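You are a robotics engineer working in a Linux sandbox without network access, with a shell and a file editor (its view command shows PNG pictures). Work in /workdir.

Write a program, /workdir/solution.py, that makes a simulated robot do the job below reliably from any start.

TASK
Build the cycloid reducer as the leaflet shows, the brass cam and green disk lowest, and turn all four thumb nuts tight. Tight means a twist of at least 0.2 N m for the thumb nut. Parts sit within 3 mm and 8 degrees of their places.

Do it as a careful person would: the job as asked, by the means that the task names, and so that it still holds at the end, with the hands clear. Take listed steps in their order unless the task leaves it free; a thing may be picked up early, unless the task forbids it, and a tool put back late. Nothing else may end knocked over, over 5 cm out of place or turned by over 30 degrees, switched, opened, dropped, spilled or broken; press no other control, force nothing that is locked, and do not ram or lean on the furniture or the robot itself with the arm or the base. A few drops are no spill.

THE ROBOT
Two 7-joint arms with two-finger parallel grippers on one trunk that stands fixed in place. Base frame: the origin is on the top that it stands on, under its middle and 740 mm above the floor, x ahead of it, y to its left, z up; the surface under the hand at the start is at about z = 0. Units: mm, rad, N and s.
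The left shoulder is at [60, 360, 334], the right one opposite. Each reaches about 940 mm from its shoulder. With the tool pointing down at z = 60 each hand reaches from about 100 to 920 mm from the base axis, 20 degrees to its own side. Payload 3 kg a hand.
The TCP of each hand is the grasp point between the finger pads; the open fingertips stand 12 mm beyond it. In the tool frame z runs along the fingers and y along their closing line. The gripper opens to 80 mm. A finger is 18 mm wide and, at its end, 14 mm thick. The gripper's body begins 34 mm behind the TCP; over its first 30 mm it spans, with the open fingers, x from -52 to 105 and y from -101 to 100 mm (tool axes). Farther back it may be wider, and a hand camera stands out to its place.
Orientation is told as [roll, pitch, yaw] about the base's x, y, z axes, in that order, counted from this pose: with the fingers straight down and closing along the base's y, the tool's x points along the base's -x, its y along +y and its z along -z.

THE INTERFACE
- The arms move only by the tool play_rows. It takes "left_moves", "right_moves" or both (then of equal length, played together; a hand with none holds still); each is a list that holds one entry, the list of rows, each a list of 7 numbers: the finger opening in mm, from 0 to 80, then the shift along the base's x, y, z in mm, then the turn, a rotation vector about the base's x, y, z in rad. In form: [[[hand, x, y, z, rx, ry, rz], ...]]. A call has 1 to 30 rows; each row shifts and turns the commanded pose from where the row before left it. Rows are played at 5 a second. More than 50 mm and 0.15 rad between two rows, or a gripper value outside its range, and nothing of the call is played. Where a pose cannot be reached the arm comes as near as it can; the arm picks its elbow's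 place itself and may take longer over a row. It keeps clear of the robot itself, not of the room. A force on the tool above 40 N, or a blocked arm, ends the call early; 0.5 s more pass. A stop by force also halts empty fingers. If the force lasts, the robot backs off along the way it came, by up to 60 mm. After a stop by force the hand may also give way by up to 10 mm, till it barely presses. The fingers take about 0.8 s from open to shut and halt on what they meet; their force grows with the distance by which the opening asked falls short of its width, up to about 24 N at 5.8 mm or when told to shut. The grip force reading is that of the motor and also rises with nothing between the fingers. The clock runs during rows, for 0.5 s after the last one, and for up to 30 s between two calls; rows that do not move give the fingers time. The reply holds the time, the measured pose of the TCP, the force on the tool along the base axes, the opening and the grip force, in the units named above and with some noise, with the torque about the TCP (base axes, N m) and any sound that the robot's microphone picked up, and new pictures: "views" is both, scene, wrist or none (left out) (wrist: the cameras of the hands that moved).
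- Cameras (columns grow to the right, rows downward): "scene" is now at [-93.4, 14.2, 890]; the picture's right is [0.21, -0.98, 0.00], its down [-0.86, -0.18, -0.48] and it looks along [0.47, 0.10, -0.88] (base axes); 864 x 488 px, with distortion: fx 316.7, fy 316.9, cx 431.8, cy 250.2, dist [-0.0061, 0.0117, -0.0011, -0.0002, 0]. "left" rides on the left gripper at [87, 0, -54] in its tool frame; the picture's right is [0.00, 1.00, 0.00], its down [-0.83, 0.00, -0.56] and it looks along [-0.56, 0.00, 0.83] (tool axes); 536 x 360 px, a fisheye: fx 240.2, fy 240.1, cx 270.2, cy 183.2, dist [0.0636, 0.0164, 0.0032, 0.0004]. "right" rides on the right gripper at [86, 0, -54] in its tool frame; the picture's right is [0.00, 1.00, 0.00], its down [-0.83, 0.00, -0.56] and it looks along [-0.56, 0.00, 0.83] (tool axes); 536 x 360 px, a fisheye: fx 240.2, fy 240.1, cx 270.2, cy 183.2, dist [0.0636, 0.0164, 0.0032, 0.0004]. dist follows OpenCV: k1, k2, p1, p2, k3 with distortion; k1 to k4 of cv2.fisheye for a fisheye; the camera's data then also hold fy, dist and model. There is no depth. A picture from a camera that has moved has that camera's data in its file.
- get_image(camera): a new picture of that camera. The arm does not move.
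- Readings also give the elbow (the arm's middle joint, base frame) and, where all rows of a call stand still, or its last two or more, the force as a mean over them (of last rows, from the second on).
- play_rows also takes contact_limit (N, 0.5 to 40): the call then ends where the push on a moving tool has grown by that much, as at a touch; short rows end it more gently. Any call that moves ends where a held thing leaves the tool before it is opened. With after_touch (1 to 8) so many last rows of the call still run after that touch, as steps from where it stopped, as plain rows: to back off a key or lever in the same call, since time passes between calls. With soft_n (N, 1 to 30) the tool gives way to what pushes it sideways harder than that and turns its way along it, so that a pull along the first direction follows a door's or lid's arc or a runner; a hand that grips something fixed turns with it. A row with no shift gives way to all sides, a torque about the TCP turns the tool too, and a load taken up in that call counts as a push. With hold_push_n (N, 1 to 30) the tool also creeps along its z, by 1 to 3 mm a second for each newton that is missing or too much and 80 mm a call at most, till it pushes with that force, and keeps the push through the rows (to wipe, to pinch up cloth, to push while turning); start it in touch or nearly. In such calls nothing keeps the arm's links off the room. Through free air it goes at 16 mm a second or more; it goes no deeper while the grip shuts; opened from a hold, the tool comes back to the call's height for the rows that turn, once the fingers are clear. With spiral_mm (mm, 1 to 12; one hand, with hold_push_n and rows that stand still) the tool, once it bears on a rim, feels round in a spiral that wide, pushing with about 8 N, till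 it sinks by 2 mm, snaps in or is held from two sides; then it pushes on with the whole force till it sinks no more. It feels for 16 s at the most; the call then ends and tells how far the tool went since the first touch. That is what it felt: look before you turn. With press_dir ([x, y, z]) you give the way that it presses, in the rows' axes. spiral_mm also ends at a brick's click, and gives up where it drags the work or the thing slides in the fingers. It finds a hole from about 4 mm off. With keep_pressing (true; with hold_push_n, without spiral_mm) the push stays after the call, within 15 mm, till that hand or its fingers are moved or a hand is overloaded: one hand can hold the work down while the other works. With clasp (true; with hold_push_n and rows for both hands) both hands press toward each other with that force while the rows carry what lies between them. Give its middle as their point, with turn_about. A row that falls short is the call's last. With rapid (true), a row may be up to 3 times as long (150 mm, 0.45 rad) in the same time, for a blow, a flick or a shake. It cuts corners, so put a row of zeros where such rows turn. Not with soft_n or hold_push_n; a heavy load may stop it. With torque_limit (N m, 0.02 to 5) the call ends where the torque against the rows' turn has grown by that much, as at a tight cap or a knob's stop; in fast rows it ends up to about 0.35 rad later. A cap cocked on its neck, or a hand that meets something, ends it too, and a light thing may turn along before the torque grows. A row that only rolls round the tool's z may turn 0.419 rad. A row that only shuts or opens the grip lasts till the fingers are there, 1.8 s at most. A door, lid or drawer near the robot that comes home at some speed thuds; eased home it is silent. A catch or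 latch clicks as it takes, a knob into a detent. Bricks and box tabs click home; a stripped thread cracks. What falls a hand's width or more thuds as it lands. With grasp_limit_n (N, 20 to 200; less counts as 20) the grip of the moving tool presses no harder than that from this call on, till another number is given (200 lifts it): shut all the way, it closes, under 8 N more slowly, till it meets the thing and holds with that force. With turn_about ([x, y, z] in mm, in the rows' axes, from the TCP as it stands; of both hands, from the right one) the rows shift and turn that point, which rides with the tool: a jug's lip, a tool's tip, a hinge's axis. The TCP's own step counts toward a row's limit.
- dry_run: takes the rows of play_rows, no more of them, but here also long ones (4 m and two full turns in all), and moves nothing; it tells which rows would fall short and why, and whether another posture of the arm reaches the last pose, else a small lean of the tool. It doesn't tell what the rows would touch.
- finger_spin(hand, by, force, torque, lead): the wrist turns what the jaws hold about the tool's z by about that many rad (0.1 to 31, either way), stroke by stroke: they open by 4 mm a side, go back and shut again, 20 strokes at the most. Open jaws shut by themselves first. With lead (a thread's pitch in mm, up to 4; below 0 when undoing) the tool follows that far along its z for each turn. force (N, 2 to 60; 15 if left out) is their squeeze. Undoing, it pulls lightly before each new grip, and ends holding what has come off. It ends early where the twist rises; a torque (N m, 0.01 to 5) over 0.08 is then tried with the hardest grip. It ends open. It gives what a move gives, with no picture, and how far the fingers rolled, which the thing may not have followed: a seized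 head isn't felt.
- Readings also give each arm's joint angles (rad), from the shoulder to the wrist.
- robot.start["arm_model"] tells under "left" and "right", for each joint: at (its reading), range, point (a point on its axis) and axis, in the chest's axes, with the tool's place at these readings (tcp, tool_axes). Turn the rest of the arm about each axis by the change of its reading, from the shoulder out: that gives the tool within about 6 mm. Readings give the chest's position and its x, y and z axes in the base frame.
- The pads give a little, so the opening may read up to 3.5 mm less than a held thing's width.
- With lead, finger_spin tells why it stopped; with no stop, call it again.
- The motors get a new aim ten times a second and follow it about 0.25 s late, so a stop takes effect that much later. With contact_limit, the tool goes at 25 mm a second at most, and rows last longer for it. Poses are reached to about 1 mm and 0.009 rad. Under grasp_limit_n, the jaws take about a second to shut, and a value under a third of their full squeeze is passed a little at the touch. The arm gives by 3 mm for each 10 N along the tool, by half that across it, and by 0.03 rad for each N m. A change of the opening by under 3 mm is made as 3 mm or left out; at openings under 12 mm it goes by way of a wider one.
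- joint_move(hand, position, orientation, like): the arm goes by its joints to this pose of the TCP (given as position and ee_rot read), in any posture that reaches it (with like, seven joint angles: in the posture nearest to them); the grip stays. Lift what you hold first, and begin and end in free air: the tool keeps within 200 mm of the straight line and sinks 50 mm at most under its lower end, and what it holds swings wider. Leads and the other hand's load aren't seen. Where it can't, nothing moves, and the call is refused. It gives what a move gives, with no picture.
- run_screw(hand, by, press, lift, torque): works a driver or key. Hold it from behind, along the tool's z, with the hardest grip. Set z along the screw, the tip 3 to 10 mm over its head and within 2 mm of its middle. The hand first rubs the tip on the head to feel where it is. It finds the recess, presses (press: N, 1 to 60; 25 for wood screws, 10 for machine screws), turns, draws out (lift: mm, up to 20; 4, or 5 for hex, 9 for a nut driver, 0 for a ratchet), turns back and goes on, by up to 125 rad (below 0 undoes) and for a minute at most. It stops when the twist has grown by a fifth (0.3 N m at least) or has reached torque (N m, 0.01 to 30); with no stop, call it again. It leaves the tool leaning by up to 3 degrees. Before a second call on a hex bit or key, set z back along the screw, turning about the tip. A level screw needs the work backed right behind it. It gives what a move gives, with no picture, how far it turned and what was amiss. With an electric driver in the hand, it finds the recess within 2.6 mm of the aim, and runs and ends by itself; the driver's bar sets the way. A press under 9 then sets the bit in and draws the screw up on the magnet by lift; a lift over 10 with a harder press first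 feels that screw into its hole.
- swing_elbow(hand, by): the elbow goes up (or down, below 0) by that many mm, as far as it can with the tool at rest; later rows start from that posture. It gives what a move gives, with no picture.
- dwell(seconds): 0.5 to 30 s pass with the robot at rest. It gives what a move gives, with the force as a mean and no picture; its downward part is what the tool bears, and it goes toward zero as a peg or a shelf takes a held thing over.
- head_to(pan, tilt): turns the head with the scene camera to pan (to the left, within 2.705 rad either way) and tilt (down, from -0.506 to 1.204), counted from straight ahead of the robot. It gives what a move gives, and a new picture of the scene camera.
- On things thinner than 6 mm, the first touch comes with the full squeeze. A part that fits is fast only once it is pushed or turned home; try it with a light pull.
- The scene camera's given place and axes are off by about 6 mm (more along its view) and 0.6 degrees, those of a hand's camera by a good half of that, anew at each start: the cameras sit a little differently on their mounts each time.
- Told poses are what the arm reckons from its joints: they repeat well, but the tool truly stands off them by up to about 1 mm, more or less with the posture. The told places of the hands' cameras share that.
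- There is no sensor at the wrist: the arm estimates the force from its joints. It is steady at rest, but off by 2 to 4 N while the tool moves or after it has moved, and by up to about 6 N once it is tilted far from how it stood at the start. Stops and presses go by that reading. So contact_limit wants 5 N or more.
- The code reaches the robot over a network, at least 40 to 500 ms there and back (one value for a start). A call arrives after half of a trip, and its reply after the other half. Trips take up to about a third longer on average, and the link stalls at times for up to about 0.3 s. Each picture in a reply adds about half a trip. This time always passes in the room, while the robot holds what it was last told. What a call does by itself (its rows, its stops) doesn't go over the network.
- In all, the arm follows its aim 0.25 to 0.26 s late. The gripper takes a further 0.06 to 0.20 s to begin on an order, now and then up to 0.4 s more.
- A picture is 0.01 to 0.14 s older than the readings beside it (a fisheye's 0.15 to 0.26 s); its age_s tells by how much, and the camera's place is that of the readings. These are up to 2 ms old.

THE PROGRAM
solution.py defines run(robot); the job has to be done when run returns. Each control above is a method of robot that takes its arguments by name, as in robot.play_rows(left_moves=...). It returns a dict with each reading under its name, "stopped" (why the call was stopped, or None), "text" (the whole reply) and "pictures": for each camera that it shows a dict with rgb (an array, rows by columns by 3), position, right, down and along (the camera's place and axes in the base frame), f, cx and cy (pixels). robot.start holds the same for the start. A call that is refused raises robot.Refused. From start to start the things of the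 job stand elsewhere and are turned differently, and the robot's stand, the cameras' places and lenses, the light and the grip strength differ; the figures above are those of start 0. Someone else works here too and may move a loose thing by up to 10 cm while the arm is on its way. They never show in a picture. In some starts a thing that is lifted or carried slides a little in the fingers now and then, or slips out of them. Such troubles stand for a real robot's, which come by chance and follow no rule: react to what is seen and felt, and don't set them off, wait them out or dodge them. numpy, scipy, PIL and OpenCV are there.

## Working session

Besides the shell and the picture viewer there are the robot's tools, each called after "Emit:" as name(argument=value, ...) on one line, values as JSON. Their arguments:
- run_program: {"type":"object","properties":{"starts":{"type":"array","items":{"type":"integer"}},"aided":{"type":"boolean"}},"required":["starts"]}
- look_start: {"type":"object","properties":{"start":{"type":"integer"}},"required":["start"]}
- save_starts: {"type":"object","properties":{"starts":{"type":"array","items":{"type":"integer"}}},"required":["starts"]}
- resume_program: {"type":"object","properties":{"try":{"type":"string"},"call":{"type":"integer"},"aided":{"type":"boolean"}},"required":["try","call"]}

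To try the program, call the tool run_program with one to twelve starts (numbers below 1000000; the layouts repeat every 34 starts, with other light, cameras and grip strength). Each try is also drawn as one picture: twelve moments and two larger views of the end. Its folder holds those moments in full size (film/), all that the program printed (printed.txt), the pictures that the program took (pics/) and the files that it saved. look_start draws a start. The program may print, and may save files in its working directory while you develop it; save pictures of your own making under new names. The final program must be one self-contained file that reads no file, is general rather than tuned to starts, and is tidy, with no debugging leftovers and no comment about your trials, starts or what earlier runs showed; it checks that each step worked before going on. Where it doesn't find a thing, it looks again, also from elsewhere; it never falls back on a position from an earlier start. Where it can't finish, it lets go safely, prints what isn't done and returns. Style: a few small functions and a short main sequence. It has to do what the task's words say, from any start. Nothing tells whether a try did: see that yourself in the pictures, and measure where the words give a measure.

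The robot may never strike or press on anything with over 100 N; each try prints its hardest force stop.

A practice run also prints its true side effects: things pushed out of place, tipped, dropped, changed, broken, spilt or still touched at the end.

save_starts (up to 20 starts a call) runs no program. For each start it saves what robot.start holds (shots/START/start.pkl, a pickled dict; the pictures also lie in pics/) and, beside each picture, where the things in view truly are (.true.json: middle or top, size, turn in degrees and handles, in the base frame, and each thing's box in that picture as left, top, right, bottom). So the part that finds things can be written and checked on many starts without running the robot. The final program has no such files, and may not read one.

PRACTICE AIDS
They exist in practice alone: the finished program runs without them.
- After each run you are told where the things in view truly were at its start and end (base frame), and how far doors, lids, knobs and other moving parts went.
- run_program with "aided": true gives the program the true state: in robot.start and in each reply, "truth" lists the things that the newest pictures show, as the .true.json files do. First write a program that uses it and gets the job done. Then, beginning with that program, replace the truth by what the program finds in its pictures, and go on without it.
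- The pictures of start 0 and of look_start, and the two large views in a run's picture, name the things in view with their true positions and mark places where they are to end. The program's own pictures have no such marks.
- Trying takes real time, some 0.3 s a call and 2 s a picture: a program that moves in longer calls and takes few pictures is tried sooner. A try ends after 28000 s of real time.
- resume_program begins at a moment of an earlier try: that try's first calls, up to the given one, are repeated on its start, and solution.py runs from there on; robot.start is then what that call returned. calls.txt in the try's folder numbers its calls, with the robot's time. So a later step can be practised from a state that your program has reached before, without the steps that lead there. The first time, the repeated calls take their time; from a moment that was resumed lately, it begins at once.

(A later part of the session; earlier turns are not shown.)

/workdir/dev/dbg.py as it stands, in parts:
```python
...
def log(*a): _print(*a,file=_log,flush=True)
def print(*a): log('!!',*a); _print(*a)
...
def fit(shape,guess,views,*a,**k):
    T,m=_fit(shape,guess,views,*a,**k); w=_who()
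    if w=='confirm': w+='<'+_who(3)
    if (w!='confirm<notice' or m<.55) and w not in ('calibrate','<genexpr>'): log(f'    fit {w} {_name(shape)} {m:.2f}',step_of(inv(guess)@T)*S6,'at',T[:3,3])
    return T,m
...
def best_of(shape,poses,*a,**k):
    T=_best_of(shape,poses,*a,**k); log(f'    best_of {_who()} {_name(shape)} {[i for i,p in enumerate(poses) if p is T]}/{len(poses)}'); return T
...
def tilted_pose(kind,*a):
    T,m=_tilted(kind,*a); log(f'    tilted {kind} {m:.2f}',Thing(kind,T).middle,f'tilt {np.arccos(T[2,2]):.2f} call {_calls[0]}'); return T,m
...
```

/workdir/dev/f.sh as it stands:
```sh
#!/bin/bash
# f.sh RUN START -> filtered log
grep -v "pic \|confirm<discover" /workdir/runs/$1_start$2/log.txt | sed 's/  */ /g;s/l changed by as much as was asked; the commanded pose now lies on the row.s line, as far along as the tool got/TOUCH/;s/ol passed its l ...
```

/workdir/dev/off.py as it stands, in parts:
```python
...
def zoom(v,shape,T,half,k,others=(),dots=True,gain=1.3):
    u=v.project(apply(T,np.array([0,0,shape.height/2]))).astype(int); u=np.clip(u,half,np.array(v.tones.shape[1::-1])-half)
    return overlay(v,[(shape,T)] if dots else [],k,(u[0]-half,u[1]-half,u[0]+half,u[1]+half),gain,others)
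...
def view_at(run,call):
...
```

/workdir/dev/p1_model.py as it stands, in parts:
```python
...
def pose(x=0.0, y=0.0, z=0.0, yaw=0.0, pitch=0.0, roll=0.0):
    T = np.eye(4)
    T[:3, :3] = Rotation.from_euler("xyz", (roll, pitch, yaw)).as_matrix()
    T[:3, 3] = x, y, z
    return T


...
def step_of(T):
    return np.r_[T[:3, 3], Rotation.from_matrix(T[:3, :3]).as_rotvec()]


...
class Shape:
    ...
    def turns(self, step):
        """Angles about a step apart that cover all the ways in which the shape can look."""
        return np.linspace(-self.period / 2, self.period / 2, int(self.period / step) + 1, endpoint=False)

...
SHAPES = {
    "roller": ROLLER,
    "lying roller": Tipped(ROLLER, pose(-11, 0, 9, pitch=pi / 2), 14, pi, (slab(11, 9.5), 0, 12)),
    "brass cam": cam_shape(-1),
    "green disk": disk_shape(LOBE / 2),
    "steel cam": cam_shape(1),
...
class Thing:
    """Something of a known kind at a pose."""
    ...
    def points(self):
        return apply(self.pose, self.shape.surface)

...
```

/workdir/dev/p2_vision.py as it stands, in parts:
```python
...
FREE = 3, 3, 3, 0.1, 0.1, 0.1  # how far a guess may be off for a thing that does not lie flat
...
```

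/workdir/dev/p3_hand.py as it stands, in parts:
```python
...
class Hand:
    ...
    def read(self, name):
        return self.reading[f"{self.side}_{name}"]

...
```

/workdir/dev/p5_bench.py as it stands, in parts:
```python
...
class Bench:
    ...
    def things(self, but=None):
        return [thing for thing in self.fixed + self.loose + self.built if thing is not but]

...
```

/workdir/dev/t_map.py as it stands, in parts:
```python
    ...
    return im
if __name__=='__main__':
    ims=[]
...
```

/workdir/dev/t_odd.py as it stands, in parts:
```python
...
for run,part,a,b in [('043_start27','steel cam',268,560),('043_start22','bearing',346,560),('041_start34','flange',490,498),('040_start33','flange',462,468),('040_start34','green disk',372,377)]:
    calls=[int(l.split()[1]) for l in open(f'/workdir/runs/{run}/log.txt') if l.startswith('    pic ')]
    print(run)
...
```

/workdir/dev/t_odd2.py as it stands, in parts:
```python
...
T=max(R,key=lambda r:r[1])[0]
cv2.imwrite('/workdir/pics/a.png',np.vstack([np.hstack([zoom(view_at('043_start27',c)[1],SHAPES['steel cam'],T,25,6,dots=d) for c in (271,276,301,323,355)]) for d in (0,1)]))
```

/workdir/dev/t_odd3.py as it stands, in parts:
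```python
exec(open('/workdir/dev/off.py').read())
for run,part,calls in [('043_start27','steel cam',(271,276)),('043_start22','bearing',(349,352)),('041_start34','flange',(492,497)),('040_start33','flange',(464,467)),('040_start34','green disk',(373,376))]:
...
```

Emit:
run_program(starts=[2,19,21,22,23,24,26,27,28,32], aided=true)

```text
start 2: the program ran to its end; ended at 2213 s after 826 calls; force stops 0; side effects: none; picture: runs/049_start2/film.png
truly, at the start (base frame, mm): ring roller middle [206.0, -112.0, 11.0], turned -51.0 degrees; ring roller middle [515.0, -252.0, 11.0], turned 6.0 degrees; ring roller middle [398.0, -613.0, 11.0], turned 72.0 degrees; ring roller middle [198.0, -550.0, 11.0], turned 176.0 degrees; ring roller middle [475.0, -179.0, 11.0], turned 150.0 degrees; ring roller middle [258.0, -282.0, 11.0], turned 90.0 degrees; ring roller middle [159.0, -195.0, 11.0], turned -61.0 degrees; ring roller middle [169.0, -318.0, 11.0], turned -133.0 degrees; brass cam middle [126.0, -65.0, 5.0], turned 53.0 degrees; lobed disk middle [134.0, 167.0, 4.0], turned 136.0 degrees; steel cam middle [84.0, -11.0, 5.0], turned 99.0 degrees; lobed disk middle [393.0, 271.0, 4.0], turned 37.0 degrees; output flange middle [472.0, -68.0, 25.0], turned 50.0 degrees; ball bearing middle [429.0, -361.0, 6.0], turned 6.0 degrees; spider cover middle [461.0, 102.0, 4.0], turned -96.0 degrees; thumb nut middle [412.0, -298.0, 6.0], turned 14.0 degrees
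truly, at the end (base frame, mm): ring roller middle [310.0, -206.0, 89.0], turned -153.0 degrees; ring roller middle [350.0, -111.0, 89.0], turned 6.0 degrees; ring roller middle [350.0, -190.0, 89.0], turned 173.0 degrees; ring roller middle [271.0, -190.0, 89.0], turned -100.0 degrees; ring roller middle [310.0, -94.0, 89.0], turned -167.0 degrees; ring roller middle [254.0, -150.0, 89.0], turned -126.0 degrees; ring roller middle [366.0, -150.0, 89.0], turned -164.0 degrees; ring roller middle [271.0, -110.0, 89.0], turned -84.0 degrees; brass cam middle [126.0, -65.0, 5.0], turned 53.0 degrees; lobed disk middle [134.0, 167.0, 4.0], turned 136.0 degrees; steel cam middle [84.0, -11.0, 5.0], turned 99.0 degrees; lobed disk middle [393.0, 271.0, 4.0], turned 37.0 degrees; output flange middle [472.0, -68.0, 25.0], turned 50.0 degrees; ball bearing middle [429.0, -361.0, 6.0], turned 6.0 degrees; spider cover middle [321.0, 89.0, 4.0], turned -140.0 degrees; thumb nut middle [412.0, -298.0, 6.0], turned 14.0 degrees
Trying again: the part slipped out of the fingers.
Trying again: the roller is gone.
Trying again: the part slipped out of the fingers.
Trying again: the roller is not quite where it was.
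Trying again: the left hand did not get to its place.
Trying again: the roller cannot be reached from here.
Trying again: the part slipped out of the fingers.
Trying again: the roller cannot be reached from here.
Trying again: the part slipped out of the fingers.
Trying again: the roller cannot be reached from here.
Trying again: the part slipped out of the fingers.
Trying again: the roller cannot be reached from here.
Trying again: the roller cannot be reached from here.
Trying again: the part slipped out of the fingers.
Trying again: the roller cannot be reached from here.
all in
calls 826 cpu 1016

start 19: the program ran to its end; ended at 1386 s after 532 calls; force stops 0; side effects: none; picture: runs/049_start19/film.png
truly, at the start (base frame, mm): ring roller middle [369.0, -94.0, 11.0], turned 123.0 degrees; ring roller middle [192.0, 82.0, 11.0], turned -69.0 degrees; ring roller middle [274.0, -366.0, 11.0], turned 24.0 degrees; ring roller middle [464.0, -401.0, 11.0], turned 2.0 degrees; ring roller middle [497.0, 16.0, 11.0], turned -50.0 degrees; ring roller middle [145.0, -70.0, 11.0], turned 37.0 degrees; ring roller middle [473.0, -263.0, 11.0], turned 42.0 degrees; ring roller middle [194.0, -73.0, 11.0], turned -99.0 degrees; brass cam middle [162.0, 221.0, 5.0], turned 155.0 degrees; lobed disk middle [288.0, 254.0, 4.0], turned -47.0 degrees; steel cam middle [190.0, 36.0, 5.0], turned 166.0 degrees; lobed disk middle [250.0, 525.0, 4.0], turned 174.0 degrees; output flange middle [443.0, -73.0, 25.0], turned 176.0 degrees; ball bearing middle [642.0, -380.0, 6.0], turned 8.0 degrees; spider cover middle [464.0, 288.0, 4.0], turned -104.0 degrees; thumb nut middle [93.0, -210.0, 6.0], turned -67.0 degrees
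truly, at the end (base frame, mm): ring roller middle [369.0, -94.0, 11.0], turned 123.0 degrees; ring roller middle [350.0, 89.0, 89.0], turned -1.0 degrees; ring roller middle [274.0, -366.0, 11.0], turned 24.0 degrees; ring roller middle [464.0, -401.0, 11.0], turned 2.0 degrees; ring roller middle [497.0, 16.0, 11.0], turned -50.0 degrees; ring roller middle [145.0, -70.0, 11.0], turned 37.0 degrees; ring roller middle [473.0, -263.0, 11.0], turned 42.0 degrees; ring roller middle [194.0, -73.0, 11.0], turned -99.0 degrees; lobed disk middle [308.0, 46.0, 82.0], turned 12.0 degrees; steel cam middle [310.0, 53.0, 92.0], turned -87.0 degrees; lobed disk middle [311.0, 53.0, 91.0], turned 14.0 degrees; output flange middle [514.0, -84.0, 29.0], turned 87.0 degrees; ball bearing middle [642.0, -380.0, 6.0], turned 8.0 degrees; spider cover middle [464.0, 288.0, 4.0], turned -104.0 degrees; thumb nut middle [93.0, -210.0, 6.0], turned -67.0 degrees; thumb nut middle [333.0, -355.0, 6.0], turned -154.0 degrees
flange STUCK Stuck('the flange was not found')
steel cam upright True
flange STUCK StopIteration()
Trying again: the green disk is not on its seat.
all in
calls 532 cpu 448

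start 21: the program ran to its end; ended at 271 s after 141 calls; force stops 0; side effects: cyc flange is still touched; picture: runs/049_start21/film.png
truly, at the start (base frame, mm): ring roller middle [436.0, 167.0, 11.0], turned -60.0 degrees; ring roller middle [616.0, -99.0, 11.0], turned 63.0 degrees; ring roller middle [337.0, 31.0, 11.0], turned 167.0 degrees; ring roller middle [513.0, -88.0, 11.0], turned 120.0 degrees; ring roller middle [521.0, 194.0, 11.0], turned -29.0 degrees; ring roller middle [353.0, -302.0, 11.0], turned -161.0 degrees; ring roller middle [369.0, -34.0, 11.0], turned -165.0 degrees; ring roller middle [80.0, -93.0, 11.0], turned -124.0 degrees; brass cam middle [463.0, 225.0, 5.0], turned -35.0 degrees; lobed disk middle [419.0, 550.0, 4.0], turned 44.0 degrees; steel cam middle [227.0, 318.0, 5.0], turned -122.0 degrees; lobed disk middle [207.0, 529.0, 4.0], turned 79.0 degrees; output flange middle [450.0, 92.0, 25.0], turned -97.0 degrees; ball bearing middle [414.0, -113.0, 6.0], turned -114.0 degrees; spider cover middle [452.0, 357.0, 4.0], turned -74.0 degrees; thumb nut middle [247.0, 38.0, 6.0], turned -37.0 degrees
truly, at the end (base frame, mm): ring roller middle [436.0, 167.0, 11.0], turned -60.0 degrees; ring roller middle [616.0, -99.0, 11.0], turned 63.0 degrees; ring roller middle [337.0, 31.0, 11.0], turned 167.0 degrees; ring roller middle [513.0, -88.0, 11.0], turned 120.0 degrees; ring roller middle [521.0, 194.0, 11.0], turned -29.0 degrees; ring roller middle [353.0, -302.0, 11.0], turned -161.0 degrees; ring roller middle [369.0, -34.0, 11.0], turned -165.0 degrees; ring roller middle [80.0, -93.0, 11.0], turned -124.0 degrees; brass cam middle [463.0, 225.0, 5.0], turned -35.0 degrees; lobed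 disk middle [419.0, 550.0, 4.0], turned 44.0 degrees; steel cam middle [227.0, 318.0, 5.0], turned -122.0 degrees; lobed disk middle [207.0, 529.0, 4.0], turned 79.0 degrees; output flange middle [521.0, -172.0, 31.0], turned 24.0 degrees; ball bearing middle [414.0, -113.0, 6.0], turned -114.0 degrees; spider cover middle [452.0, 357.0, 4.0], turned -74.0 degrees; thumb nut middle [247.0, 38.0, 6.0], turned -37.0 degrees
Traceback (most recent call last):
  File "solution.py", line 1708, in run
    try: globals().get('main',_run)(_Robot(robot))
         ~~~~~~~~~~~~~~~~~~~~~~~~~~^^^^^^^^^^^^^^^
  File "solution.py", line 1763, in main
    tumble(bench,part,tilt,height,rng); print(part,'upright',persist(bench,upright,part,7))
                                                             ~~~~~~~^^^^^^^^^^^^^^^^^^^^^^
  File "solution.py", line 1599, in persist
    if step(bench, what):
       ~~~~^^^^^^^^^^^^^
  File "solution.py", line 1741, in upright
    put_aside(bench,hand,[t for t in bench.loose if t.part==part!=hand.load.part]); return False
    ~~~~~~~~~^^^^^^^^^^^^^^^^^^^^^^^^^^^^^^^^^^^^^^^^^^^^^^^^^^^^^^^^^^^^^^^^^^^^^
  File "solution.py", line 1659, in g
    log(f'  > {name}',show(*a,**k),f'call {_calls[0]}'); t=_time.process_time(); r=f(*a,**k)
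                                                                                   ~^^^^^^^^
  File "solution.py", line 1542, in put_aside
    thing = let_go(hand, opening, kind, way.pose)
  File "solution.py", line 1755, in let_go
    return _let_go(hand,opening,kind,T)
  File "solution.py", line 1475, in let_go
    hand.grip(opening)
    ~~~~~~~~~^^^^^^^^^
  File "solution.py", line 1681, in g
    try: r=f(h,*a,**k)
           ~^^^^^^^^^^
  File "solution.py", line 695, in grip
    self.play(self.rest(4))
    ~~~~~~~~~^^^^^^^^^^^^^^
  File "solution.py", line 656, in play
    self.reading = self.robot.play_rows(**{f"{self.side}_moves": [rows[first:first + 30]]}, **options)
                   ~~~~~~~~~~~~~~~~~~~~^^^^^^^^^^^^^^^^^^^^^^^^^^^^^^^^^^^^^^^^^^^^^^^^^^^^^^^^^^^^^^^
  File "solution.py", line 1695, in g
    try: r=getattr(s._r,n)(**k)
           ~~~~~~~~~~~~~~~^^^^^
Refused: 83.5 is not a number from 0 to 80

calls 141 cpu 64

start 22: the program ran to its end; ended at 1655 s after 627 calls; force stops 0; side effects: none; picture: runs/049_start22/film.png
truly, at the start (base frame, mm): ring roller middle [198.0, 159.0, 11.0], turned -40.0 degrees; ring roller middle [367.0, -207.0, 11.0], turned -166.0 degrees; ring roller middle [369.0, -156.0, 11.0], turned 92.0 degrees; ring roller middle [189.0, 92.0, 11.0], turned -160.0 degrees; ring roller middle [386.0, -323.0, 11.0], turned -174.0 degrees; ring roller middle [214.0, -41.0, 11.0], turned 150.0 degrees; ring roller middle [186.0, 17.0, 11.0], turned 164.0 degrees; ring roller middle [238.0, -337.0, 11.0], turned 132.0 degrees; brass cam middle [493.0, 90.0, 5.0], turned -122.0 degrees; lobed disk middle [219.0, 258.0, 4.0], turned 119.0 degrees; steel cam middle [129.0, 63.0, 5.0], turned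 117.0 degrees; lobed disk middle [510.0, 405.0, 4.0], turned 49.0 degrees; output flange middle [457.0, -149.0, 25.0], turned 71.0 degrees; ball bearing middle [96.0, -96.0, 6.0], turned 9.0 degrees; spider cover middle [414.0, 222.0, 4.0], turned 32.0 degrees; thumb nut middle [596.0, -245.0, 6.0], turned -118.0 degrees
truly, at the end (base frame, mm): ring roller middle [198.0, 159.0, 11.0], turned -40.0 degrees; ring roller middle [367.0, -207.0, 11.0], turned -166.0 degrees; ring roller middle [369.0, -156.0, 11.0], turned 92.0 degrees; ring roller middle [189.0, 92.0, 11.0], turned -160.0 degrees; ring roller middle [386.0, -323.0, 11.0], turned -174.0 degrees; ring roller middle [214.0, -41.0, 11.0], turned 150.0 degrees; ring roller middle [254.0, 50.0, 89.0], turned -112.0 degrees; ring roller middle [238.0, -337.0, 11.0], turned 132.0 degrees; lobed disk middle [311.0, 46.0, 82.0], turned 116.0 degrees; steel cam middle [310.0, 53.0, 92.0], turned -83.0 degrees; lobed disk middle [311.0, 54.0, 91.0], turned 12.0 degrees; output flange middle [466.0, -6.0, 29.0], turned -167.0 degrees; ball bearing middle [96.0, -96.0, 6.0], turned 9.0 degrees; spider cover middle [414.0, 222.0, 4.0], turned 32.0 degrees; thumb nut middle [596.0, -245.0, 6.0], turned -118.0 degrees; thumb nut middle [424.0, 32.0, 6.0], turned -110.0 degrees
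flange STUCK Stuck('the flange was not found')
Trying again: the steel cam is not quite where it was.
Trying again: the steel cam is not quite where it was.
Trying again: the steel cam is not quite where it was.
steel cam upright True
flange STUCK StopIteration()
Trying again: the green disk is not on its seat.
Trying again: the yellow disk is not on its seat.
all in
calls 627 cpu 602

start 23: the program ran to its end; ended at 1656 s after 644 calls; force stops 0; side effects: none; picture: runs/049_start23/film.png
truly, at the start (base frame, mm): ring roller middle [120.0, -21.0, 11.0], turned 142.0 degrees; ring roller middle [459.0, 154.0, 11.0], turned 22.0 degrees; ring roller middle [208.0, -3.0, 11.0], turned -82.0 degrees; ring roller middle [305.0, -427.0, 11.0], turned 74.0 degrees; ring roller middle [391.0, -201.0, 11.0], turned 1.0 degrees; ring roller middle [522.0, -40.0, 11.0], turned -3.0 degrees; ring roller middle [351.0, -150.0, 11.0], turned 18.0 degrees; ring roller middle [449.0, -341.0, 11.0], turned 84.0 degrees; brass cam middle [367.0, 240.0, 5.0], turned -103.0 degrees; lobed disk middle [209.0, 248.0, 4.0], turned 71.0 degrees; steel cam middle [514.0, 107.0, 5.0], turned 83.0 degrees; lobed disk middle [221.0, 470.0, 4.0], turned -59.0 degrees; output flange middle [425.0, -140.0, 25.0], turned -90.0 degrees; ball bearing middle [411.0, -261.0, 6.0], turned -117.0 degrees; spider cover middle [450.0, -13.0, 4.0], turned -175.0 degrees; thumb nut middle [551.0, -285.0, 6.0], turned -60.0 degrees
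truly, at the end (base frame, mm): ring roller middle [120.0, -21.0, 11.0], turned 142.0 degrees; ring roller middle [459.0, 154.0, 11.0], turned 22.0 degrees; ring roller middle [254.0, 50.0, 89.0], turned -13.0 degrees; ring roller middle [305.0, -427.0, 11.0], turned 74.0 degrees; ring roller middle [391.0, -201.0, 11.0], turned 1.0 degrees; ring roller middle [522.0, -40.0, 11.0], turned -3.0 degrees; ring roller middle [351.0, -150.0, 11.0], turned 18.0 degrees; ring roller middle [449.0, -341.0, 11.0], turned 84.0 degrees; brass cam middle [310.0, 47.0, 83.0], turned -89.0 degrees; lobed disk middle [310.0, 45.0, 82.0], turned 64.0 degrees; steel cam middle [310.0, 53.0, 92.0], turned -90.0 degrees; lobed disk middle [402.0, 249.0, 15.0], turned -84.0 degrees; output flange middle [324.0, 272.0, 29.0], turned -107.0 degrees; ball bearing middle [411.0, -261.0, 6.0], turned -117.0 degrees; spider cover middle [450.0, -13.0, 4.0], turned -175.0 degrees; thumb nut middle [551.0, -285.0, 6.0], turned -60.0 degrees
flange STUCK Stuck('the flange was not found')
steel cam upright True
flange STUCK StopIteration()
Trying again: the brass cam was missed.
Trying again: the brass cam was missed.
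Trying again: the brass cam was missed.
Trying again: the green disk was missed.
Trying again: the green disk is not on its seat.
Trying again: the yellow disk is gone.
Trying again: the yellow disk is gone.
Trying again: the yellow disk is gone.
Trying again: the yellow disk is gone.
Trying again: the yellow disk is gone.
STUCK the yellow disk did not go in
calls 644 cpu 547

start 24: the program ran to its end; ended at 569 s after 240 calls; force stops 0; side effects: cyc flange is still touched; picture: runs/049_start24/film.png
truly, at the start (base frame, mm): ring roller middle [214.0, 121.0, 11.0], turned 49.0 degrees; ring roller middle [419.0, 156.0, 11.0], turned 179.0 degrees; ring roller middle [561.0, -128.0, 11.0], turned -71.0 degrees; ring roller middle [120.0, -5.0, 11.0], turned 170.0 degrees; ring roller middle [148.0, 64.0, 11.0], turned 93.0 degrees; ring roller middle [470.0, 37.0, 11.0], turned -169.0 degrees; ring roller middle [436.0, -8.0, 11.0], turned -156.0 degrees; ring roller middle [157.0, -284.0, 11.0], turned -49.0 degrees; brass cam middle [407.0, 254.0, 5.0], turned 127.0 degrees; lobed disk middle [236.0, 323.0, 4.0], turned -92.0 degrees; steel cam middle [416.0, 576.0, 5.0], turned 174.0 degrees; lobed disk middle [158.0, 551.0, 4.0], turned 22.0 degrees; output flange middle [398.0, -85.0, 25.0], turned 26.0 degrees; ball bearing middle [142.0, -220.0, 6.0], turned 152.0 degrees; spider cover middle [421.0, 389.0, 4.0], turned -178.0 degrees; thumb nut middle [485.0, -181.0, 6.0], turned 101.0 degrees
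truly, at the end (base frame, mm): ring roller middle [214.0, 121.0, 11.0], turned 49.0 degrees; ring roller middle [419.0, 156.0, 11.0], turned 179.0 degrees; ring roller middle [561.0, -128.0, 11.0], turned -71.0 degrees; ring roller middle [120.0, -5.0, 11.0], turned 170.0 degrees; ring roller middle [148.0, 64.0, 11.0], turned 93.0 degrees; ring roller middle [470.0, 37.0, 11.0], turned -169.0 degrees; ring roller middle [436.0, -8.0, 11.0], turned -156.0 degrees; ring roller middle [157.0, -284.0, 11.0], turned -49.0 degrees; brass cam middle [407.0, 254.0, 5.0], turned 127.0 degrees; lobed disk middle [236.0, 323.0, 4.0], turned -92.0 degrees; steel cam middle [408.0, -44.0, 5.0], turned -138.0 degrees; output flange middle [420.0, -129.0, 31.0], turned -146.0 degrees; ball bearing middle [142.0, -220.0, 6.0], turned 152.0 degrees; spider cover middle [421.0, 389.0, 4.0], turned -178.0 degrees; thumb nut middle [489.0, -196.0, 6.0], turned 101.0 degrees; thumb nut middle [539.0, -217.0, 6.0], turned -152.0 degrees
flange upright True
steel cam upright True
Traceback (most recent call last):
  File "solution.py", line 1708, in run
    try: globals().get('main',_run)(_Robot(robot))
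         ~~~~~~~~~~~~~~~~~~~~~~~~~~^^^^^^^^^^^^^^^
  File "solution.py", line 1763, in main
    tumble(bench,part,tilt,height,rng); print(part,'upright',persist(bench,upright,part,7))
                                                             ~~~~~~~^^^^^^^^^^^^^^^^^^^^^^
  File "solution.py", line 1599, in persist
    if step(bench, what):
       ~~~~^^^^^^^^^^^^^
  File "solution.py", line 1741, in upright
    put_aside(bench,hand,[t for t in bench.loose if t.part==part!=hand.load.part]); return False
    ~~~~~~~~~^^^^^^^^^^^^^^^^^^^^^^^^^^^^^^^^^^^^^^^^^^^^^^^^^^^^^^^^^^^^^^^^^^^^^
  File "solution.py", line 1659, in g
    log(f'  > {name}',show(*a,**k),f'call {_calls[0]}'); t=_time.process_time(); r=f(*a,**k)
                                                                                   ~^^^^^^^^
  File "solution.py", line 1542, in put_aside
    thing = let_go(hand, opening, kind, way.pose)
  File "solution.py", line 1755, in let_go
    return _let_go(hand,opening,kind,T)
  File "solution.py", line 1475, in let_go
    hand.grip(opening)
    ~~~~~~~~~^^^^^^^^^
  File "solution.py", line 1681, in g
    try: r=f(h,*a,**k)
           ~^^^^^^^^^^
  File "solution.py", line 695, in grip
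    self.play(self.rest(4))
    ~~~~~~~~~^^^^^^^^^^^^^^
  File "solution.py", line 656, in play
    self.reading = self.robot.play_rows(**{f"{self.side}_moves": [rows[first:first + 30]]}, **options)
                   ~~~~~~~~~~~~~~~~~~~~^^^^^^^^^^^^^^^^^^^^^^^^^^^^^^^^^^^^^^^^^^^^^^^^^^^^^^^^^^^^^^^
  File "solution.py", line 1695, in g
    try: r=getattr(s._r,n)(**k)
           ~~~~~~~~~~~~~~~^^^^^
Refused: 83.2 is not a number from 0 to 80

calls 240 cpu 113

start 26: the program ran to its end; ended at 1746 s after 682 calls; force stops 0; side effects: none; picture: runs/049_start26/film.png
truly, at the start (base frame, mm): ring roller middle [445.0, -288.0, 11.0], turned -113.0 degrees; ring roller middle [302.0, -415.0, 17.0], turned -119.0 degrees; ring roller middle [430.0, -377.0, 11.0], turned -27.0 degrees; ring roller middle [393.0, -319.0, 11.0], turned 76.0 degrees; ring roller middle [328.0, -557.0, 11.0], turned -63.0 degrees; ring roller middle [191.0, -212.0, 11.0], turned -37.0 degrees; ring roller middle [433.0, -249.0, 11.0], turned -9.0 degrees; ring roller middle [168.0, -126.0, 11.0], turned -104.0 degrees; brass cam middle [410.0, 105.0, 5.0], turned 4.0 degrees; lobed disk middle [126.0, -27.0, 4.0], turned 62.0 degrees; steel cam middle [105.0, 217.0, 5.0], turned 173.0 degrees; lobed disk middle [288.0, 122.0, 4.0], turned 43.0 degrees; output flange middle [469.0, -52.0, 25.0], turned 159.0 degrees; ball bearing middle [483.0, -613.0, 6.0], turned 58.0 degrees; spider cover middle [522.0, 154.0, 4.0], turned -179.0 degrees; thumb nut middle [301.0, -496.0, 6.0], turned -140.0 degrees
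truly, at the end (base frame, mm): ring roller middle [445.0, -288.0, 11.0], turned -113.0 degrees; ring roller middle [302.0, -415.0, 17.0], turned -119.0 degrees; ring roller middle [430.0, -377.0, 11.0], turned -27.0 degrees; ring roller middle [393.0, -319.0, 11.0], turned 76.0 degrees; ring roller middle [328.0, -557.0, 11.0], turned -63.0 degrees; ring roller middle [191.0, -212.0, 11.0], turned -37.0 degrees; ring roller middle [433.0, -249.0, 11.0], turned -9.0 degrees; ring roller middle [366.0, -150.0, 89.0], turned -175.0 degrees; lobed disk middle [310.0, -154.0, 82.0], turned 64.0 degrees; steel cam middle [310.0, -147.0, 92.0], turned -91.0 degrees; lobed disk middle [309.0, -146.0, 91.0], turned 114.0 degrees; output flange middle [398.0, -18.0, 29.0], turned -131.0 degrees; ball bearing middle [483.0, -613.0, 6.0], turned 58.0 degrees; spider cover middle [522.0, 154.0, 4.0], turned -179.0 degrees; thumb nut middle [301.0, -496.0, 6.0], turned -140.0 degrees; thumb nut middle [377.0, -401.0, 6.0], turned 94.0 degrees
flange upright True
Trying again: the steel cam was missed.
steel cam upright True
flange STUCK Stuck('the flange was not found')
Trying again: the green disk is not on its seat.
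Trying again: the steel cam is gone.
all in
calls 682 cpu 629

start 27: the program ran to its end; ended at 1838 s after 685 calls; force stops 0; side effects: none; picture: runs/049_start27/film.png
truly, at the start (base frame, mm): ring roller middle [175.0, -140.0, 11.0], turned -114.0 degrees; ring roller middle [249.0, -24.0, 11.0], turned 9.0 degrees; ring roller middle [439.0, -194.0, 11.0], turned 20.0 degrees; ring roller middle [556.0, -332.0, 11.0], turned -158.0 degrees; ring roller middle [280.0, -182.0, 17.0], turned -149.0 degrees; ring roller middle [313.0, -24.0, 11.0], turned 112.0 degrees; ring roller middle [284.0, -237.0, 17.0], turned 151.0 degrees; ring roller middle [503.0, -21.0, 11.0], turned 117.0 degrees; brass cam middle [434.0, 90.0, 5.0], turned 102.0 degrees; lobed disk middle [150.0, 112.0, 4.0], turned 0.0 degrees; steel cam middle [433.0, 156.0, 5.0], turned 52.0 degrees; lobed disk middle [384.0, 583.0, 4.0], turned -108.0 degrees; output flange middle [407.0, -89.0, 25.0], turned 120.0 degrees; ball bearing middle [184.0, -11.0, 6.0], turned 89.0 degrees; spider cover middle [453.0, 336.0, 4.0], turned 91.0 degrees; thumb nut middle [385.0, -220.0, 6.0], turned -82.0 degrees
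truly, at the end (base frame, mm): ring roller middle [175.0, -140.0, 11.0], turned -114.0 degrees; ring roller middle [249.0, -24.0, 11.0], turned 9.0 degrees; ring roller middle [439.0, -194.0, 11.0], turned 20.0 degrees; ring roller middle [556.0, -332.0, 11.0], turned -158.0 degrees; ring roller middle [280.0, -182.0, 17.0], turned -149.0 degrees; ring roller middle [310.0, 44.0, 89.0], turned 100.0 degrees; ring roller middle [284.0, -237.0, 17.0], turned 151.0 degrees; ring roller middle [440.0, 100.0, 11.0], turned -37.0 degrees; brass cam middle [310.0, 97.0, 83.0], turned -94.0 degrees; lobed disk middle [309.0, 95.0, 82.0], turned 65.0 degrees; steel cam middle [414.0, -49.0, 15.0], turned 48.0 degrees; lobed disk middle [384.0, 583.0, 4.0], turned -108.0 degrees; output flange middle [322.0, 272.0, 29.0], turned -166.0 degrees; ball bearing middle [184.0, -11.0, 6.0], turned 89.0 degrees; spider cover middle [453.0, 336.0, 4.0], turned 91.0 degrees; thumb nut middle [385.0, -220.0, 6.0], turned -82.0 degrees
flange STUCK Stuck('the flange was not found')
steel cam upright True
flange STUCK StopIteration()
Trying again: the green disk is not on its seat.
Trying again: the steel cam is not quite where it was.
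Trying again: the steel cam is not quite where it was.
Trying again: the steel cam is not quite where it was.
Trying again: the steel cam cannot be reached from here.
STUCK the steel cam cannot be reached
calls 685 cpu 699

start 28: the program ran to its end; ended at 252 s after 132 calls; force stops 0; side effects: cyc flange is still touched; picture: runs/049_start28/film.png
truly, at the start (base frame, mm): ring roller middle [464.0, 116.0, 11.0], turned 43.0 degrees; ring roller middle [178.0, 189.0, 11.0], turned -157.0 degrees; ring roller middle [467.0, 71.0, 11.0], turned -137.0 degrees; ring roller middle [326.0, -331.0, 11.0], turned -4.0 degrees; ring roller middle [197.0, 84.0, 11.0], turned 1.0 degrees; ring roller middle [464.0, -41.0, 11.0], turned -153.0 degrees; ring roller middle [512.0, -207.0, 11.0], turned -111.0 degrees; ring roller middle [371.0, -85.0, 11.0], turned 81.0 degrees; brass cam middle [509.0, 366.0, 5.0], turned 42.0 degrees; lobed disk middle [235.0, 372.0, 4.0], turned 90.0 degrees; steel cam middle [362.0, 382.0, 5.0], turned -92.0 degrees; lobed disk middle [328.0, 504.0, 4.0], turned 103.0 degrees; output flange middle [124.0, -16.0, 25.0], turned 145.0 degrees; ball bearing middle [403.0, -280.0, 6.0], turned 35.0 degrees; spider cover middle [482.0, 218.0, 4.0], turned 90.0 degrees; thumb nut middle [408.0, -36.0, 6.0], turned 68.0 degrees
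truly, at the end (base frame, mm): ring roller middle [464.0, 116.0, 11.0], turned 43.0 degrees; ring roller middle [178.0, 189.0, 11.0], turned -157.0 degrees; ring roller middle [467.0, 71.0, 11.0], turned -137.0 degrees; ring roller middle [326.0, -331.0, 11.0], turned -4.0 degrees; ring roller middle [197.0, 84.0, 11.0], turned 1.0 degrees; ring roller middle [464.0, -41.0, 11.0], turned -153.0 degrees; ring roller middle [512.0, -207.0, 11.0], turned -111.0 degrees; ring roller middle [371.0, -85.0, 11.0], turned 81.0 degrees; brass cam middle [509.0, 366.0, 5.0], turned 42.0 degrees; lobed disk middle [235.0, 372.0, 4.0], turned 90.0 degrees; steel cam middle [362.0, 382.0, 5.0], turned -92.0 degrees; lobed disk middle [328.0, 504.0, 4.0], turned 103.0 degrees; output flange middle [480.0, -131.0, 32.0], turned -135.0 degrees; ball bearing middle [403.0, -280.0, 6.0], turned 35.0 degrees; spider cover middle [482.0, 218.0, 4.0], turned 90.0 degrees; thumb nut middle [408.0, -36.0, 6.0], turned 68.0 degrees
Traceback (most recent call last):
  File "solution.py", line 1708, in run
    try: globals().get('main',_run)(_Robot(robot))
         ~~~~~~~~~~~~~~~~~~~~~~~~~~^^^^^^^^^^^^^^^
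  File "solution.py", line 1763, in main
    tumble(bench,part,tilt,height,rng); print(part,'upright',persist(bench,upright,part,7))
                                                             ~~~~~~~^^^^^^^^^^^^^^^^^^^^^^
  File "solution.py", line 1599, in persist
    if step(bench, what):
       ~~~~^^^^^^^^^^^^^
  File "solution.py", line 1741, in upright
    put_aside(bench,hand,[t for t in bench.loose if t.part==part!=hand.load.part]); return False
    ~~~~~~~~~^^^^^^^^^^^^^^^^^^^^^^^^^^^^^^^^^^^^^^^^^^^^^^^^^^^^^^^^^^^^^^^^^^^^^
  File "solution.py", line 1659, in g
    log(f'  > {name}',show(*a,**k),f'call {_calls[0]}'); t=_time.process_time(); r=f(*a,**k)
                                                                                   ~^^^^^^^^
  File "solution.py", line 1542, in put_aside
    thing = let_go(hand, opening, kind, way.pose)
  File "solution.py", line 1755, in let_go
    return _let_go(hand,opening,kind,T)
  File "solution.py", line 1475, in let_go
    hand.grip(opening)
    ~~~~~~~~~^^^^^^^^^
  File "solution.py", line 1681, in g
    try: r=f(h,*a,**k)
           ~^^^^^^^^^^
  File "solution.py", line 695, in grip
    self.play(self.rest(4))
    ~~~~~~~~~^^^^^^^^^^^^^^
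  File "solution.py", line 656, in play
    self.reading = self.robot.play_rows(**{f"{self.side}_moves": [rows[first:first + 30]]}, **options)
                   ~~~~~~~~~~~~~~~~~~~~^^^^^^^^^^^^^^^^^^^^^^^^^^^^^^^^^^^^^^^^^^^^^^^^^^^^^^^^^^^^^^^
  File "solution.py", line 1695, in g
    try: r=getattr(s._r,n)(**k)
           ~~~~~~~~~~~~~~~^^^^^
Refused: 84.3 is not a number from 0 to 80

calls 132 cpu 69

start 32: the program ran to its end; ended at 721 s after 369 calls; force stops 0; side effects: none; picture: runs/049_start32/film.png
truly, at the start (base frame, mm): ring roller middle [111.0, 20.0, 11.0], turned 103.0 degrees; ring roller middle [445.0, -299.0, 11.0], turned 144.0 degrees; ring roller middle [218.0, -114.0, 11.0], turned 24.0 degrees; ring roller middle [148.0, -151.0, 11.0], turned -36.0 degrees; ring roller middle [405.0, -16.0, 11.0], turned -56.0 degrees; ring roller middle [318.0, -294.0, 17.0], turned 30.0 degrees; ring roller middle [187.0, -7.0, 11.0], turned -33.0 degrees; ring roller middle [50.0, -104.0, 11.0], turned -104.0 degrees; brass cam middle [208.0, 52.0, 5.0], turned -150.0 degrees; lobed disk middle [215.0, 466.0, 4.0], turned 140.0 degrees; steel cam middle [513.0, 364.0, 5.0], turned 118.0 degrees; lobed disk middle [393.0, 431.0, 4.0], turned -84.0 degrees; output flange middle [493.0, -145.0, 25.0], turned -180.0 degrees; ball bearing middle [309.0, -373.0, 6.0], turned 138.0 degrees; spider cover middle [380.0, 231.0, 4.0], turned -105.0 degrees; thumb nut middle [498.0, 28.0, 6.0], turned 89.0 degrees
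truly, at the end (base frame, mm): ring roller middle [111.0, 20.0, 11.0], turned 103.0 degrees; ring roller middle [445.0, -299.0, 11.0], turned 144.0 degrees; ring roller middle [218.0, -114.0, 11.0], turned 24.0 degrees; ring roller middle [148.0, -151.0, 11.0], turned -36.0 degrees; ring roller middle [405.0, -16.0, 11.0], turned -56.0 degrees; ring roller middle [318.0, -294.0, 17.0], turned 30.0 degrees; ring roller middle [366.0, 50.0, 89.0], turned -143.0 degrees; ring roller middle [50.0, -104.0, 11.0], turned -104.0 degrees; lobed disk middle [308.0, 47.0, 82.0], turned 13.0 degrees; steel cam middle [310.0, 53.0, 92.0], turned -96.0 degrees; lobed disk middle [311.0, 52.0, 91.0], turned -38.0 degrees; output flange middle [495.0, -32.0, 25.0], turned -175.0 degrees; ball bearing middle [309.0, -373.0, 6.0], turned 138.0 degrees; spider cover middle [380.0, 231.0, 4.0], turned -105.0 degrees; thumb nut middle [498.0, 28.0, 6.0], turned 89.0 degrees; thumb nut middle [602.0, -274.0, 6.0], turned -120.0 degrees
flange STUCK Failed('the flange is gone')
steel cam STUCK Failed('the left hand did not get to its place')
flange STUCK StopIteration()
Trying again: the right hand did not get to its place.
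Trying again: the green disk is not on its seat.
all in
calls 369 cpu 174
```

```bash
cd /workdir; for s in 19 22 23 26 27; do echo == $s; dev/f.sh 049 $s | grep "DROP\|TRUTH\|tilted flange\|upright\|!!" | awk '/TRUTH output/{c++; if(c>3)next} /DROP/{c=0} /tilted/{t++; if(t>16)next} /DROP/{t=0} {print}' | cut -c1-110 | grep -v "steel\|green\|yellow\|brass" | head -28; done
```

```text
== 19
 TRUTH output flange [443.0, -73.0, 25.0] tilt 0
 TRUTH output flange [433.0, -90.0, 51.0] tilt 0
 DROP flange tilt 1.17 at [ 520. -190. 91.1]
 > upright flange call 89 
 TRUTH output flange [536.0, -76.0, 29.0] tilt 123
 tilted flange 0.41 [534.9 -79.3 34.9] tilt 0.18 call 106
 tilted flange 0.41 [532.7 -71. 32.1] tilt 1.10 call 106
 tilted flange 0.53 [534.3 -77.1 29.3] tilt 2.12 call 106
 tilted flange 0.39 [532.7 -76. 21.5] tilt 2.64 call 106
 tilted flange 0.20 [173.9 -73.7 22.7] tilt 0.52 call 142
 tilted flange 0.19 [180.2 -70. 26.6] tilt 1.13 call 142
 tilted flange 0.21 [180.2 -94.9 34. ] tilt 2.17 call 142
 tilted flange 0.18 [181.4 -92.7 15.1] tilt 3.13 call 142
 tilted flange 0.07 [ 411.1 779.8 19.3] tilt 0.58 call 316
 tilted flange 0.07 [ 416.6 775.8 14.4] tilt 1.54 call 316
 tilted flange 0.16 [ 412.2 785.6 39.5] tilt 2.13 call 316
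 tilted flange 0.05 [ 414.1 786.7 18.1] tilt 2.94 call 316
 tilted flange 0.39 [526.3 -83.8 24.9] tilt 0.33 call 330
 tilted flange 0.40 [538.3 -92.2 24.1] tilt 1.69 call 330
 tilted flange 0.47 [533.3 -84.2 26.9] tilt 2.00 call 330
 tilted flange 0.41 [531. -84.4 12.6] tilt 2.96 call 330
!! flange STUCK Stuck('the flange was not found')
!! flange STUCK StopIteration()
!! all in
== 22
 TRUTH output flange [457.0, -149.0, 25.0] tilt 0
 TRUTH output flange [469.0, -134.0, 51.0] tilt 0
 DROP flange tilt 1.26 at [500. -9.6 79.2]
 > upright flange call 92 
 TRUTH output flange [466.0, -6.0, 29.0] tilt 123
 tilted flange 0.29 [460.4 -9.9 39. ] tilt 0.49 call 108
 tilted flange 0.28 [458.2 -5.4 31.8] tilt 1.03 call 108
 tilted flange 0.47 [465.1 -6.2 28.9] tilt 2.15 call 108
 tilted flange 0.26 [465.4 -8.9 14.3] tilt 2.96 call 108
 tilted flange 0.33 [480.6 -8.2 20.1] tilt 0.42 call 329
 tilted flange 0.35 [480.5 -5.9 30.1] tilt 1.71 call 329
 tilted flange 0.34 [480.2 -8.1 17.4] tilt 2.30 call 329
 tilted flange 0.31 [480.1 -13.6 12.2] tilt 2.79 call 329
 tilted flange 0.07 [ 432.2 780.3 19. ] tilt 0.54 call 340
 tilted flange 0.06 [ 439. 776.3 14.4] tilt 1.52 call 340
 tilted flange 0.07 [ 438.9 764.2 25.2] tilt 2.05 call 340
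 tilted flange 0.06 [ 434.9 776.5 13.3] tilt 2.74 call 340
 tilted flange 0.07 [ 376.1 780.8 18.9] tilt 0.49 call 350
 tilted flange 0.06 [ 376.7 776.3 11.3] tilt 1.46 call 350
 tilted flange 0.08 [ 373.2 779.3 12.1] tilt 1.86 call 350
 tilted flange 0.04 [ 373.3 790.4 27.2] tilt 3.06 call 350
!! flange STUCK Stuck('the flange was not found')
!! flange STUCK StopIteration()
!! all in
== 23
 TRUTH output flange [425.0, -140.0, 25.0] tilt 0
 TRUTH output flange [440.0, -128.0, 51.0] tilt 0
 DROP flange tilt 1.19 at [ 320. 330.4 84.9]
 > upright flange call 91 
 TRUTH output flange [283.0, 224.0, 29.0] tilt 123
 tilted flange 0.43 [ 281. 226.3 34.9] tilt 0.39 call 109
 tilted flange 0.42 [ 280.9 218.3 32.6] tilt 1.04 call 109
 tilted flange 0.45 [ 284.3 227.1 29.5] tilt 2.06 call 109
 tilted flange 0.42 [ 287.2 222.3 14.7] tilt 2.76 call 109
 tilted flange 0.10 [ 499.9 683.5 32.6] tilt 0.20 call 123
 tilted flange 0.19 [ 516.2 696.8 21.8] tilt 1.60 call 123
 tilted flange 0.08 [ 525.2 692.2 44.1] tilt 2.15 call 123
 tilted flange 0.08 [ 508.5 685.6 28. ] tilt 3.02 call 123
 tilted flange 0.09 [ 533.2 688.1 29.3] tilt 0.23 call 134
 tilted flange 0.15 [ 536.1 684. 22.7] tilt 1.15 call 134
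 tilted flange 0.09 [ 563.2 684.1 34.6] tilt 2.35 call 134
 tilted flange 0.07 [ 561.3 680.9 29.5] tilt 3.10 call 134
 tilted flange 0.15 [ 640.7 720.6 19.8] tilt 0.41 call 341
 tilted flange 0.15 [ 639.2 724. 19.7] tilt 1.41 call 341
 tilted flange 0.19 [ 641.1 716.2 34. ] tilt 2.20 call 341
 tilted flange 0.11 [ 645.6 724.3 11.6] tilt 2.97 call 341
!! flange STUCK Stuck('the flange was not found')
!! flange STUCK StopIteration()
== 26
 TRUTH output flange [469.0, -52.0, 25.0] tilt 0
 TRUTH output flange [476.0, -35.0, 51.0] tilt 0
 DROP flange tilt 1.20 at [ 360. 230.1 63.6]
 > upright flange call 94 
 TRUTH output flange [274.0, 273.0, 29.0] tilt 123
 tilted flange 0.34 [ 271.2 275.2 39.4] tilt 0.28 call 112
 tilted flange 0.35 [ 271. 275.1 31. ] tilt 1.15 call 112
 tilted flange 0.52 [ 275.3 273.3 26.8] tilt 2.10 call 112
 tilted flange 0.39 [ 277.2 272.4 13. ] tilt 2.65 call 112
 TRUTH output flange [287.0, 272.0, 60.0] tilt 122
 > upright flange call 131 
 TRUTH output flange [454.0, -66.0, 25.0] tilt 0
!! flange upright True
 TRUTH output flange [454.0, -66.0, 25.0] tilt 0
 TRUTH output flange [463.0, -48.0, 51.0] tilt 0
 DROP flange tilt 2.02 at [ 360. 10.1 88.6]
 > upright flange call 227 
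 TRUTH output flange [398.0, -18.0, 29.0] tilt 123
 tilted flange 0.38 [399.9 -24. 38.6] tilt 0.53 call 243
 tilted flange 0.39 [400.8 -22.3 30.9] tilt 1.22 call 243
 tilted flange 0.45 [397.2 -16.4 27.5] tilt 2.04 call 243
 tilted flange 0.39 [399.6 -17.5 20.5] tilt 2.76 call 243
 tilted flange 0.02 [ 429. 300.5 41.5] tilt 0.42 call 252
 tilted flange 0.02 [ 427.5 297.9 28. ] tilt 1.17 call 252
 tilted flange 0.02 [ 440.2 303.1 27.9] tilt 1.93 call 252
 tilted flange 0.01 [ 414.8 306.9 26. ] tilt 2.84 call 252
 tilted flange 0.20 [ 422.8 -232.4 27.5] tilt 0.12 call 424
 tilted flange 0.19 [ 435.8 -237.3 37.9] tilt 1.19 call 424
== 27
 TRUTH output flange [407.0, -89.0, 25.0] tilt 0
 TRUTH output flange [424.0, -79.0, 50.0] tilt 0
 DROP flange tilt 1.47 at [ 300. 360.3 82.6]
 > upright flange call 100 
 TRUTH output flange [322.0, 272.0, 29.0] tilt 123
 tilted flange 0.29 [ 322.5 266.7 41.5] tilt 0.35 call 123
 tilted flange 0.37 [ 324.5 263.5 33.9] tilt 1.00 call 123
 tilted flange 0.44 [ 321.8 272.6 29.1] tilt 2.13 call 123
 tilted flange 0.26 [ 322.2 271. 16.9] tilt 3.09 call 123
 tilted flange 0.04 [ 460.4 829. 21.8] tilt 0.50 call 346
 tilted flange 0.06 [ 460.6 825.1 11.5] tilt 1.56 call 346
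 tilted flange 0.06 [ 458.1 821.6 12.1] tilt 2.05 call 346
 tilted flange 0.06 [ 457.5 823.8 13.3] tilt 2.97 call 346
 tilted flange 0.09 [ 376. 815.7 34.6] tilt 0.11 call 357
 tilted flange 0.10 [ 378.7 817.3 20.9] tilt 1.09 call 357
 tilted flange 0.16 [ 381.7 821.8 20.8] tilt 2.09 call 357
 tilted flange 0.05 [ 379.7 823.6 16.7] tilt 3.11 call 357
 tilted flange 0.05 [ 422.2 828.3 24.7] tilt 0.47 call 368
 tilted flange 0.07 [ 419.2 825.1 17.2] tilt 1.56 call 368
 tilted flange 0.15 [ 417.4 831.6 34.1] tilt 2.13 call 368
 tilted flange 0.05 [ 421. 824.7 14.3] tilt 3.01 call 368
!! flange STUCK Stuck('the flange was not found')
!! flange STUCK StopIteration()
```

```bash
cd /workdir; cat > dev/t_fl.py <<'EOF'
exec(open('/workdir/dev/off.py').read())
def last_views(run,call,n=3):
    L=[int(l.split()[1]) for l in open(f'/workdir/runs/{run}/log.txt') if l.startswith('    pic ')]; k=L.index(call)
    B=view_at(run,call)[0]; return B,[view_at(run,c)[1] for c in L[k-n+1:k+1]]
CASES=[('049_start19',106,(536,-76,29)),('049_start22',108,(466,-6,29)),('049_start23',109,(283,224,29)),('049_start26',112,(274,273,29)),('049_start26',243,(398,-18,29)),('049_start27',123,(322,272,29))]
if __name__=='__main__':
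  rows=[]
  for run,call,mid in CASES[1:4]:
    B,V=last_views(run,call); B.loose=[t for t in B.loose if t.part!='flange']; sh=SHAPES['flange']
    T,m=tilted_pose('flange',np.array(mid,float),2.147,V,B.things())
    T2=best_of(sh,[T@pose(yaw=y) for y in sh.turns(.06)],V); T2,m2=fit(sh,T2,V,FREE)
    print(run,m,m2,Thing('flange',T).middle,Thing('flange',T2).middle,np.arccos(T[2,2]),np.arccos(T2[2,2]),step_of(inv(T)@T2),Thing('flange',T2).points[:,2].min())
    rows.append(np.hstack([zoom(v,sh,T2,62,2,dots=d,gain=1.8) for d in (0,1) for v in V]))
  cv2.imwrite('/workdir/pics/a.png',np.vstack(rows))
EOF
python3 dev/t_fl.py
```

```text
049_start22 0.5322643723113023 0.6283964791427478 [465.98  -6.32  29.59] [465.46  -6.28  29.5 ] 2.143564918717114 2.151093691199806 [ 0.16  0.26 -0.38 -0.   -0.01 -0.01] -0.6970589360670303
049_start23 0.46203739030904234 0.5288461538461539 [284.89 226.28  27.66] [284.07 225.78  27.82] 2.0895579356391982 2.0996522826794077 [-0.1  -0.04 -0.76  0.    0.03  0.05] -2.6536444553490384
049_start26 0.638899359215982 0.7108433734939759 [275.09 272.58  29.5 ] [275.04 272.99  29.15] 2.1383388098956884 2.139020128371617 [-0.4   0.36  0.04 -0.    0.    0.03] -0.9357359494819093
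```

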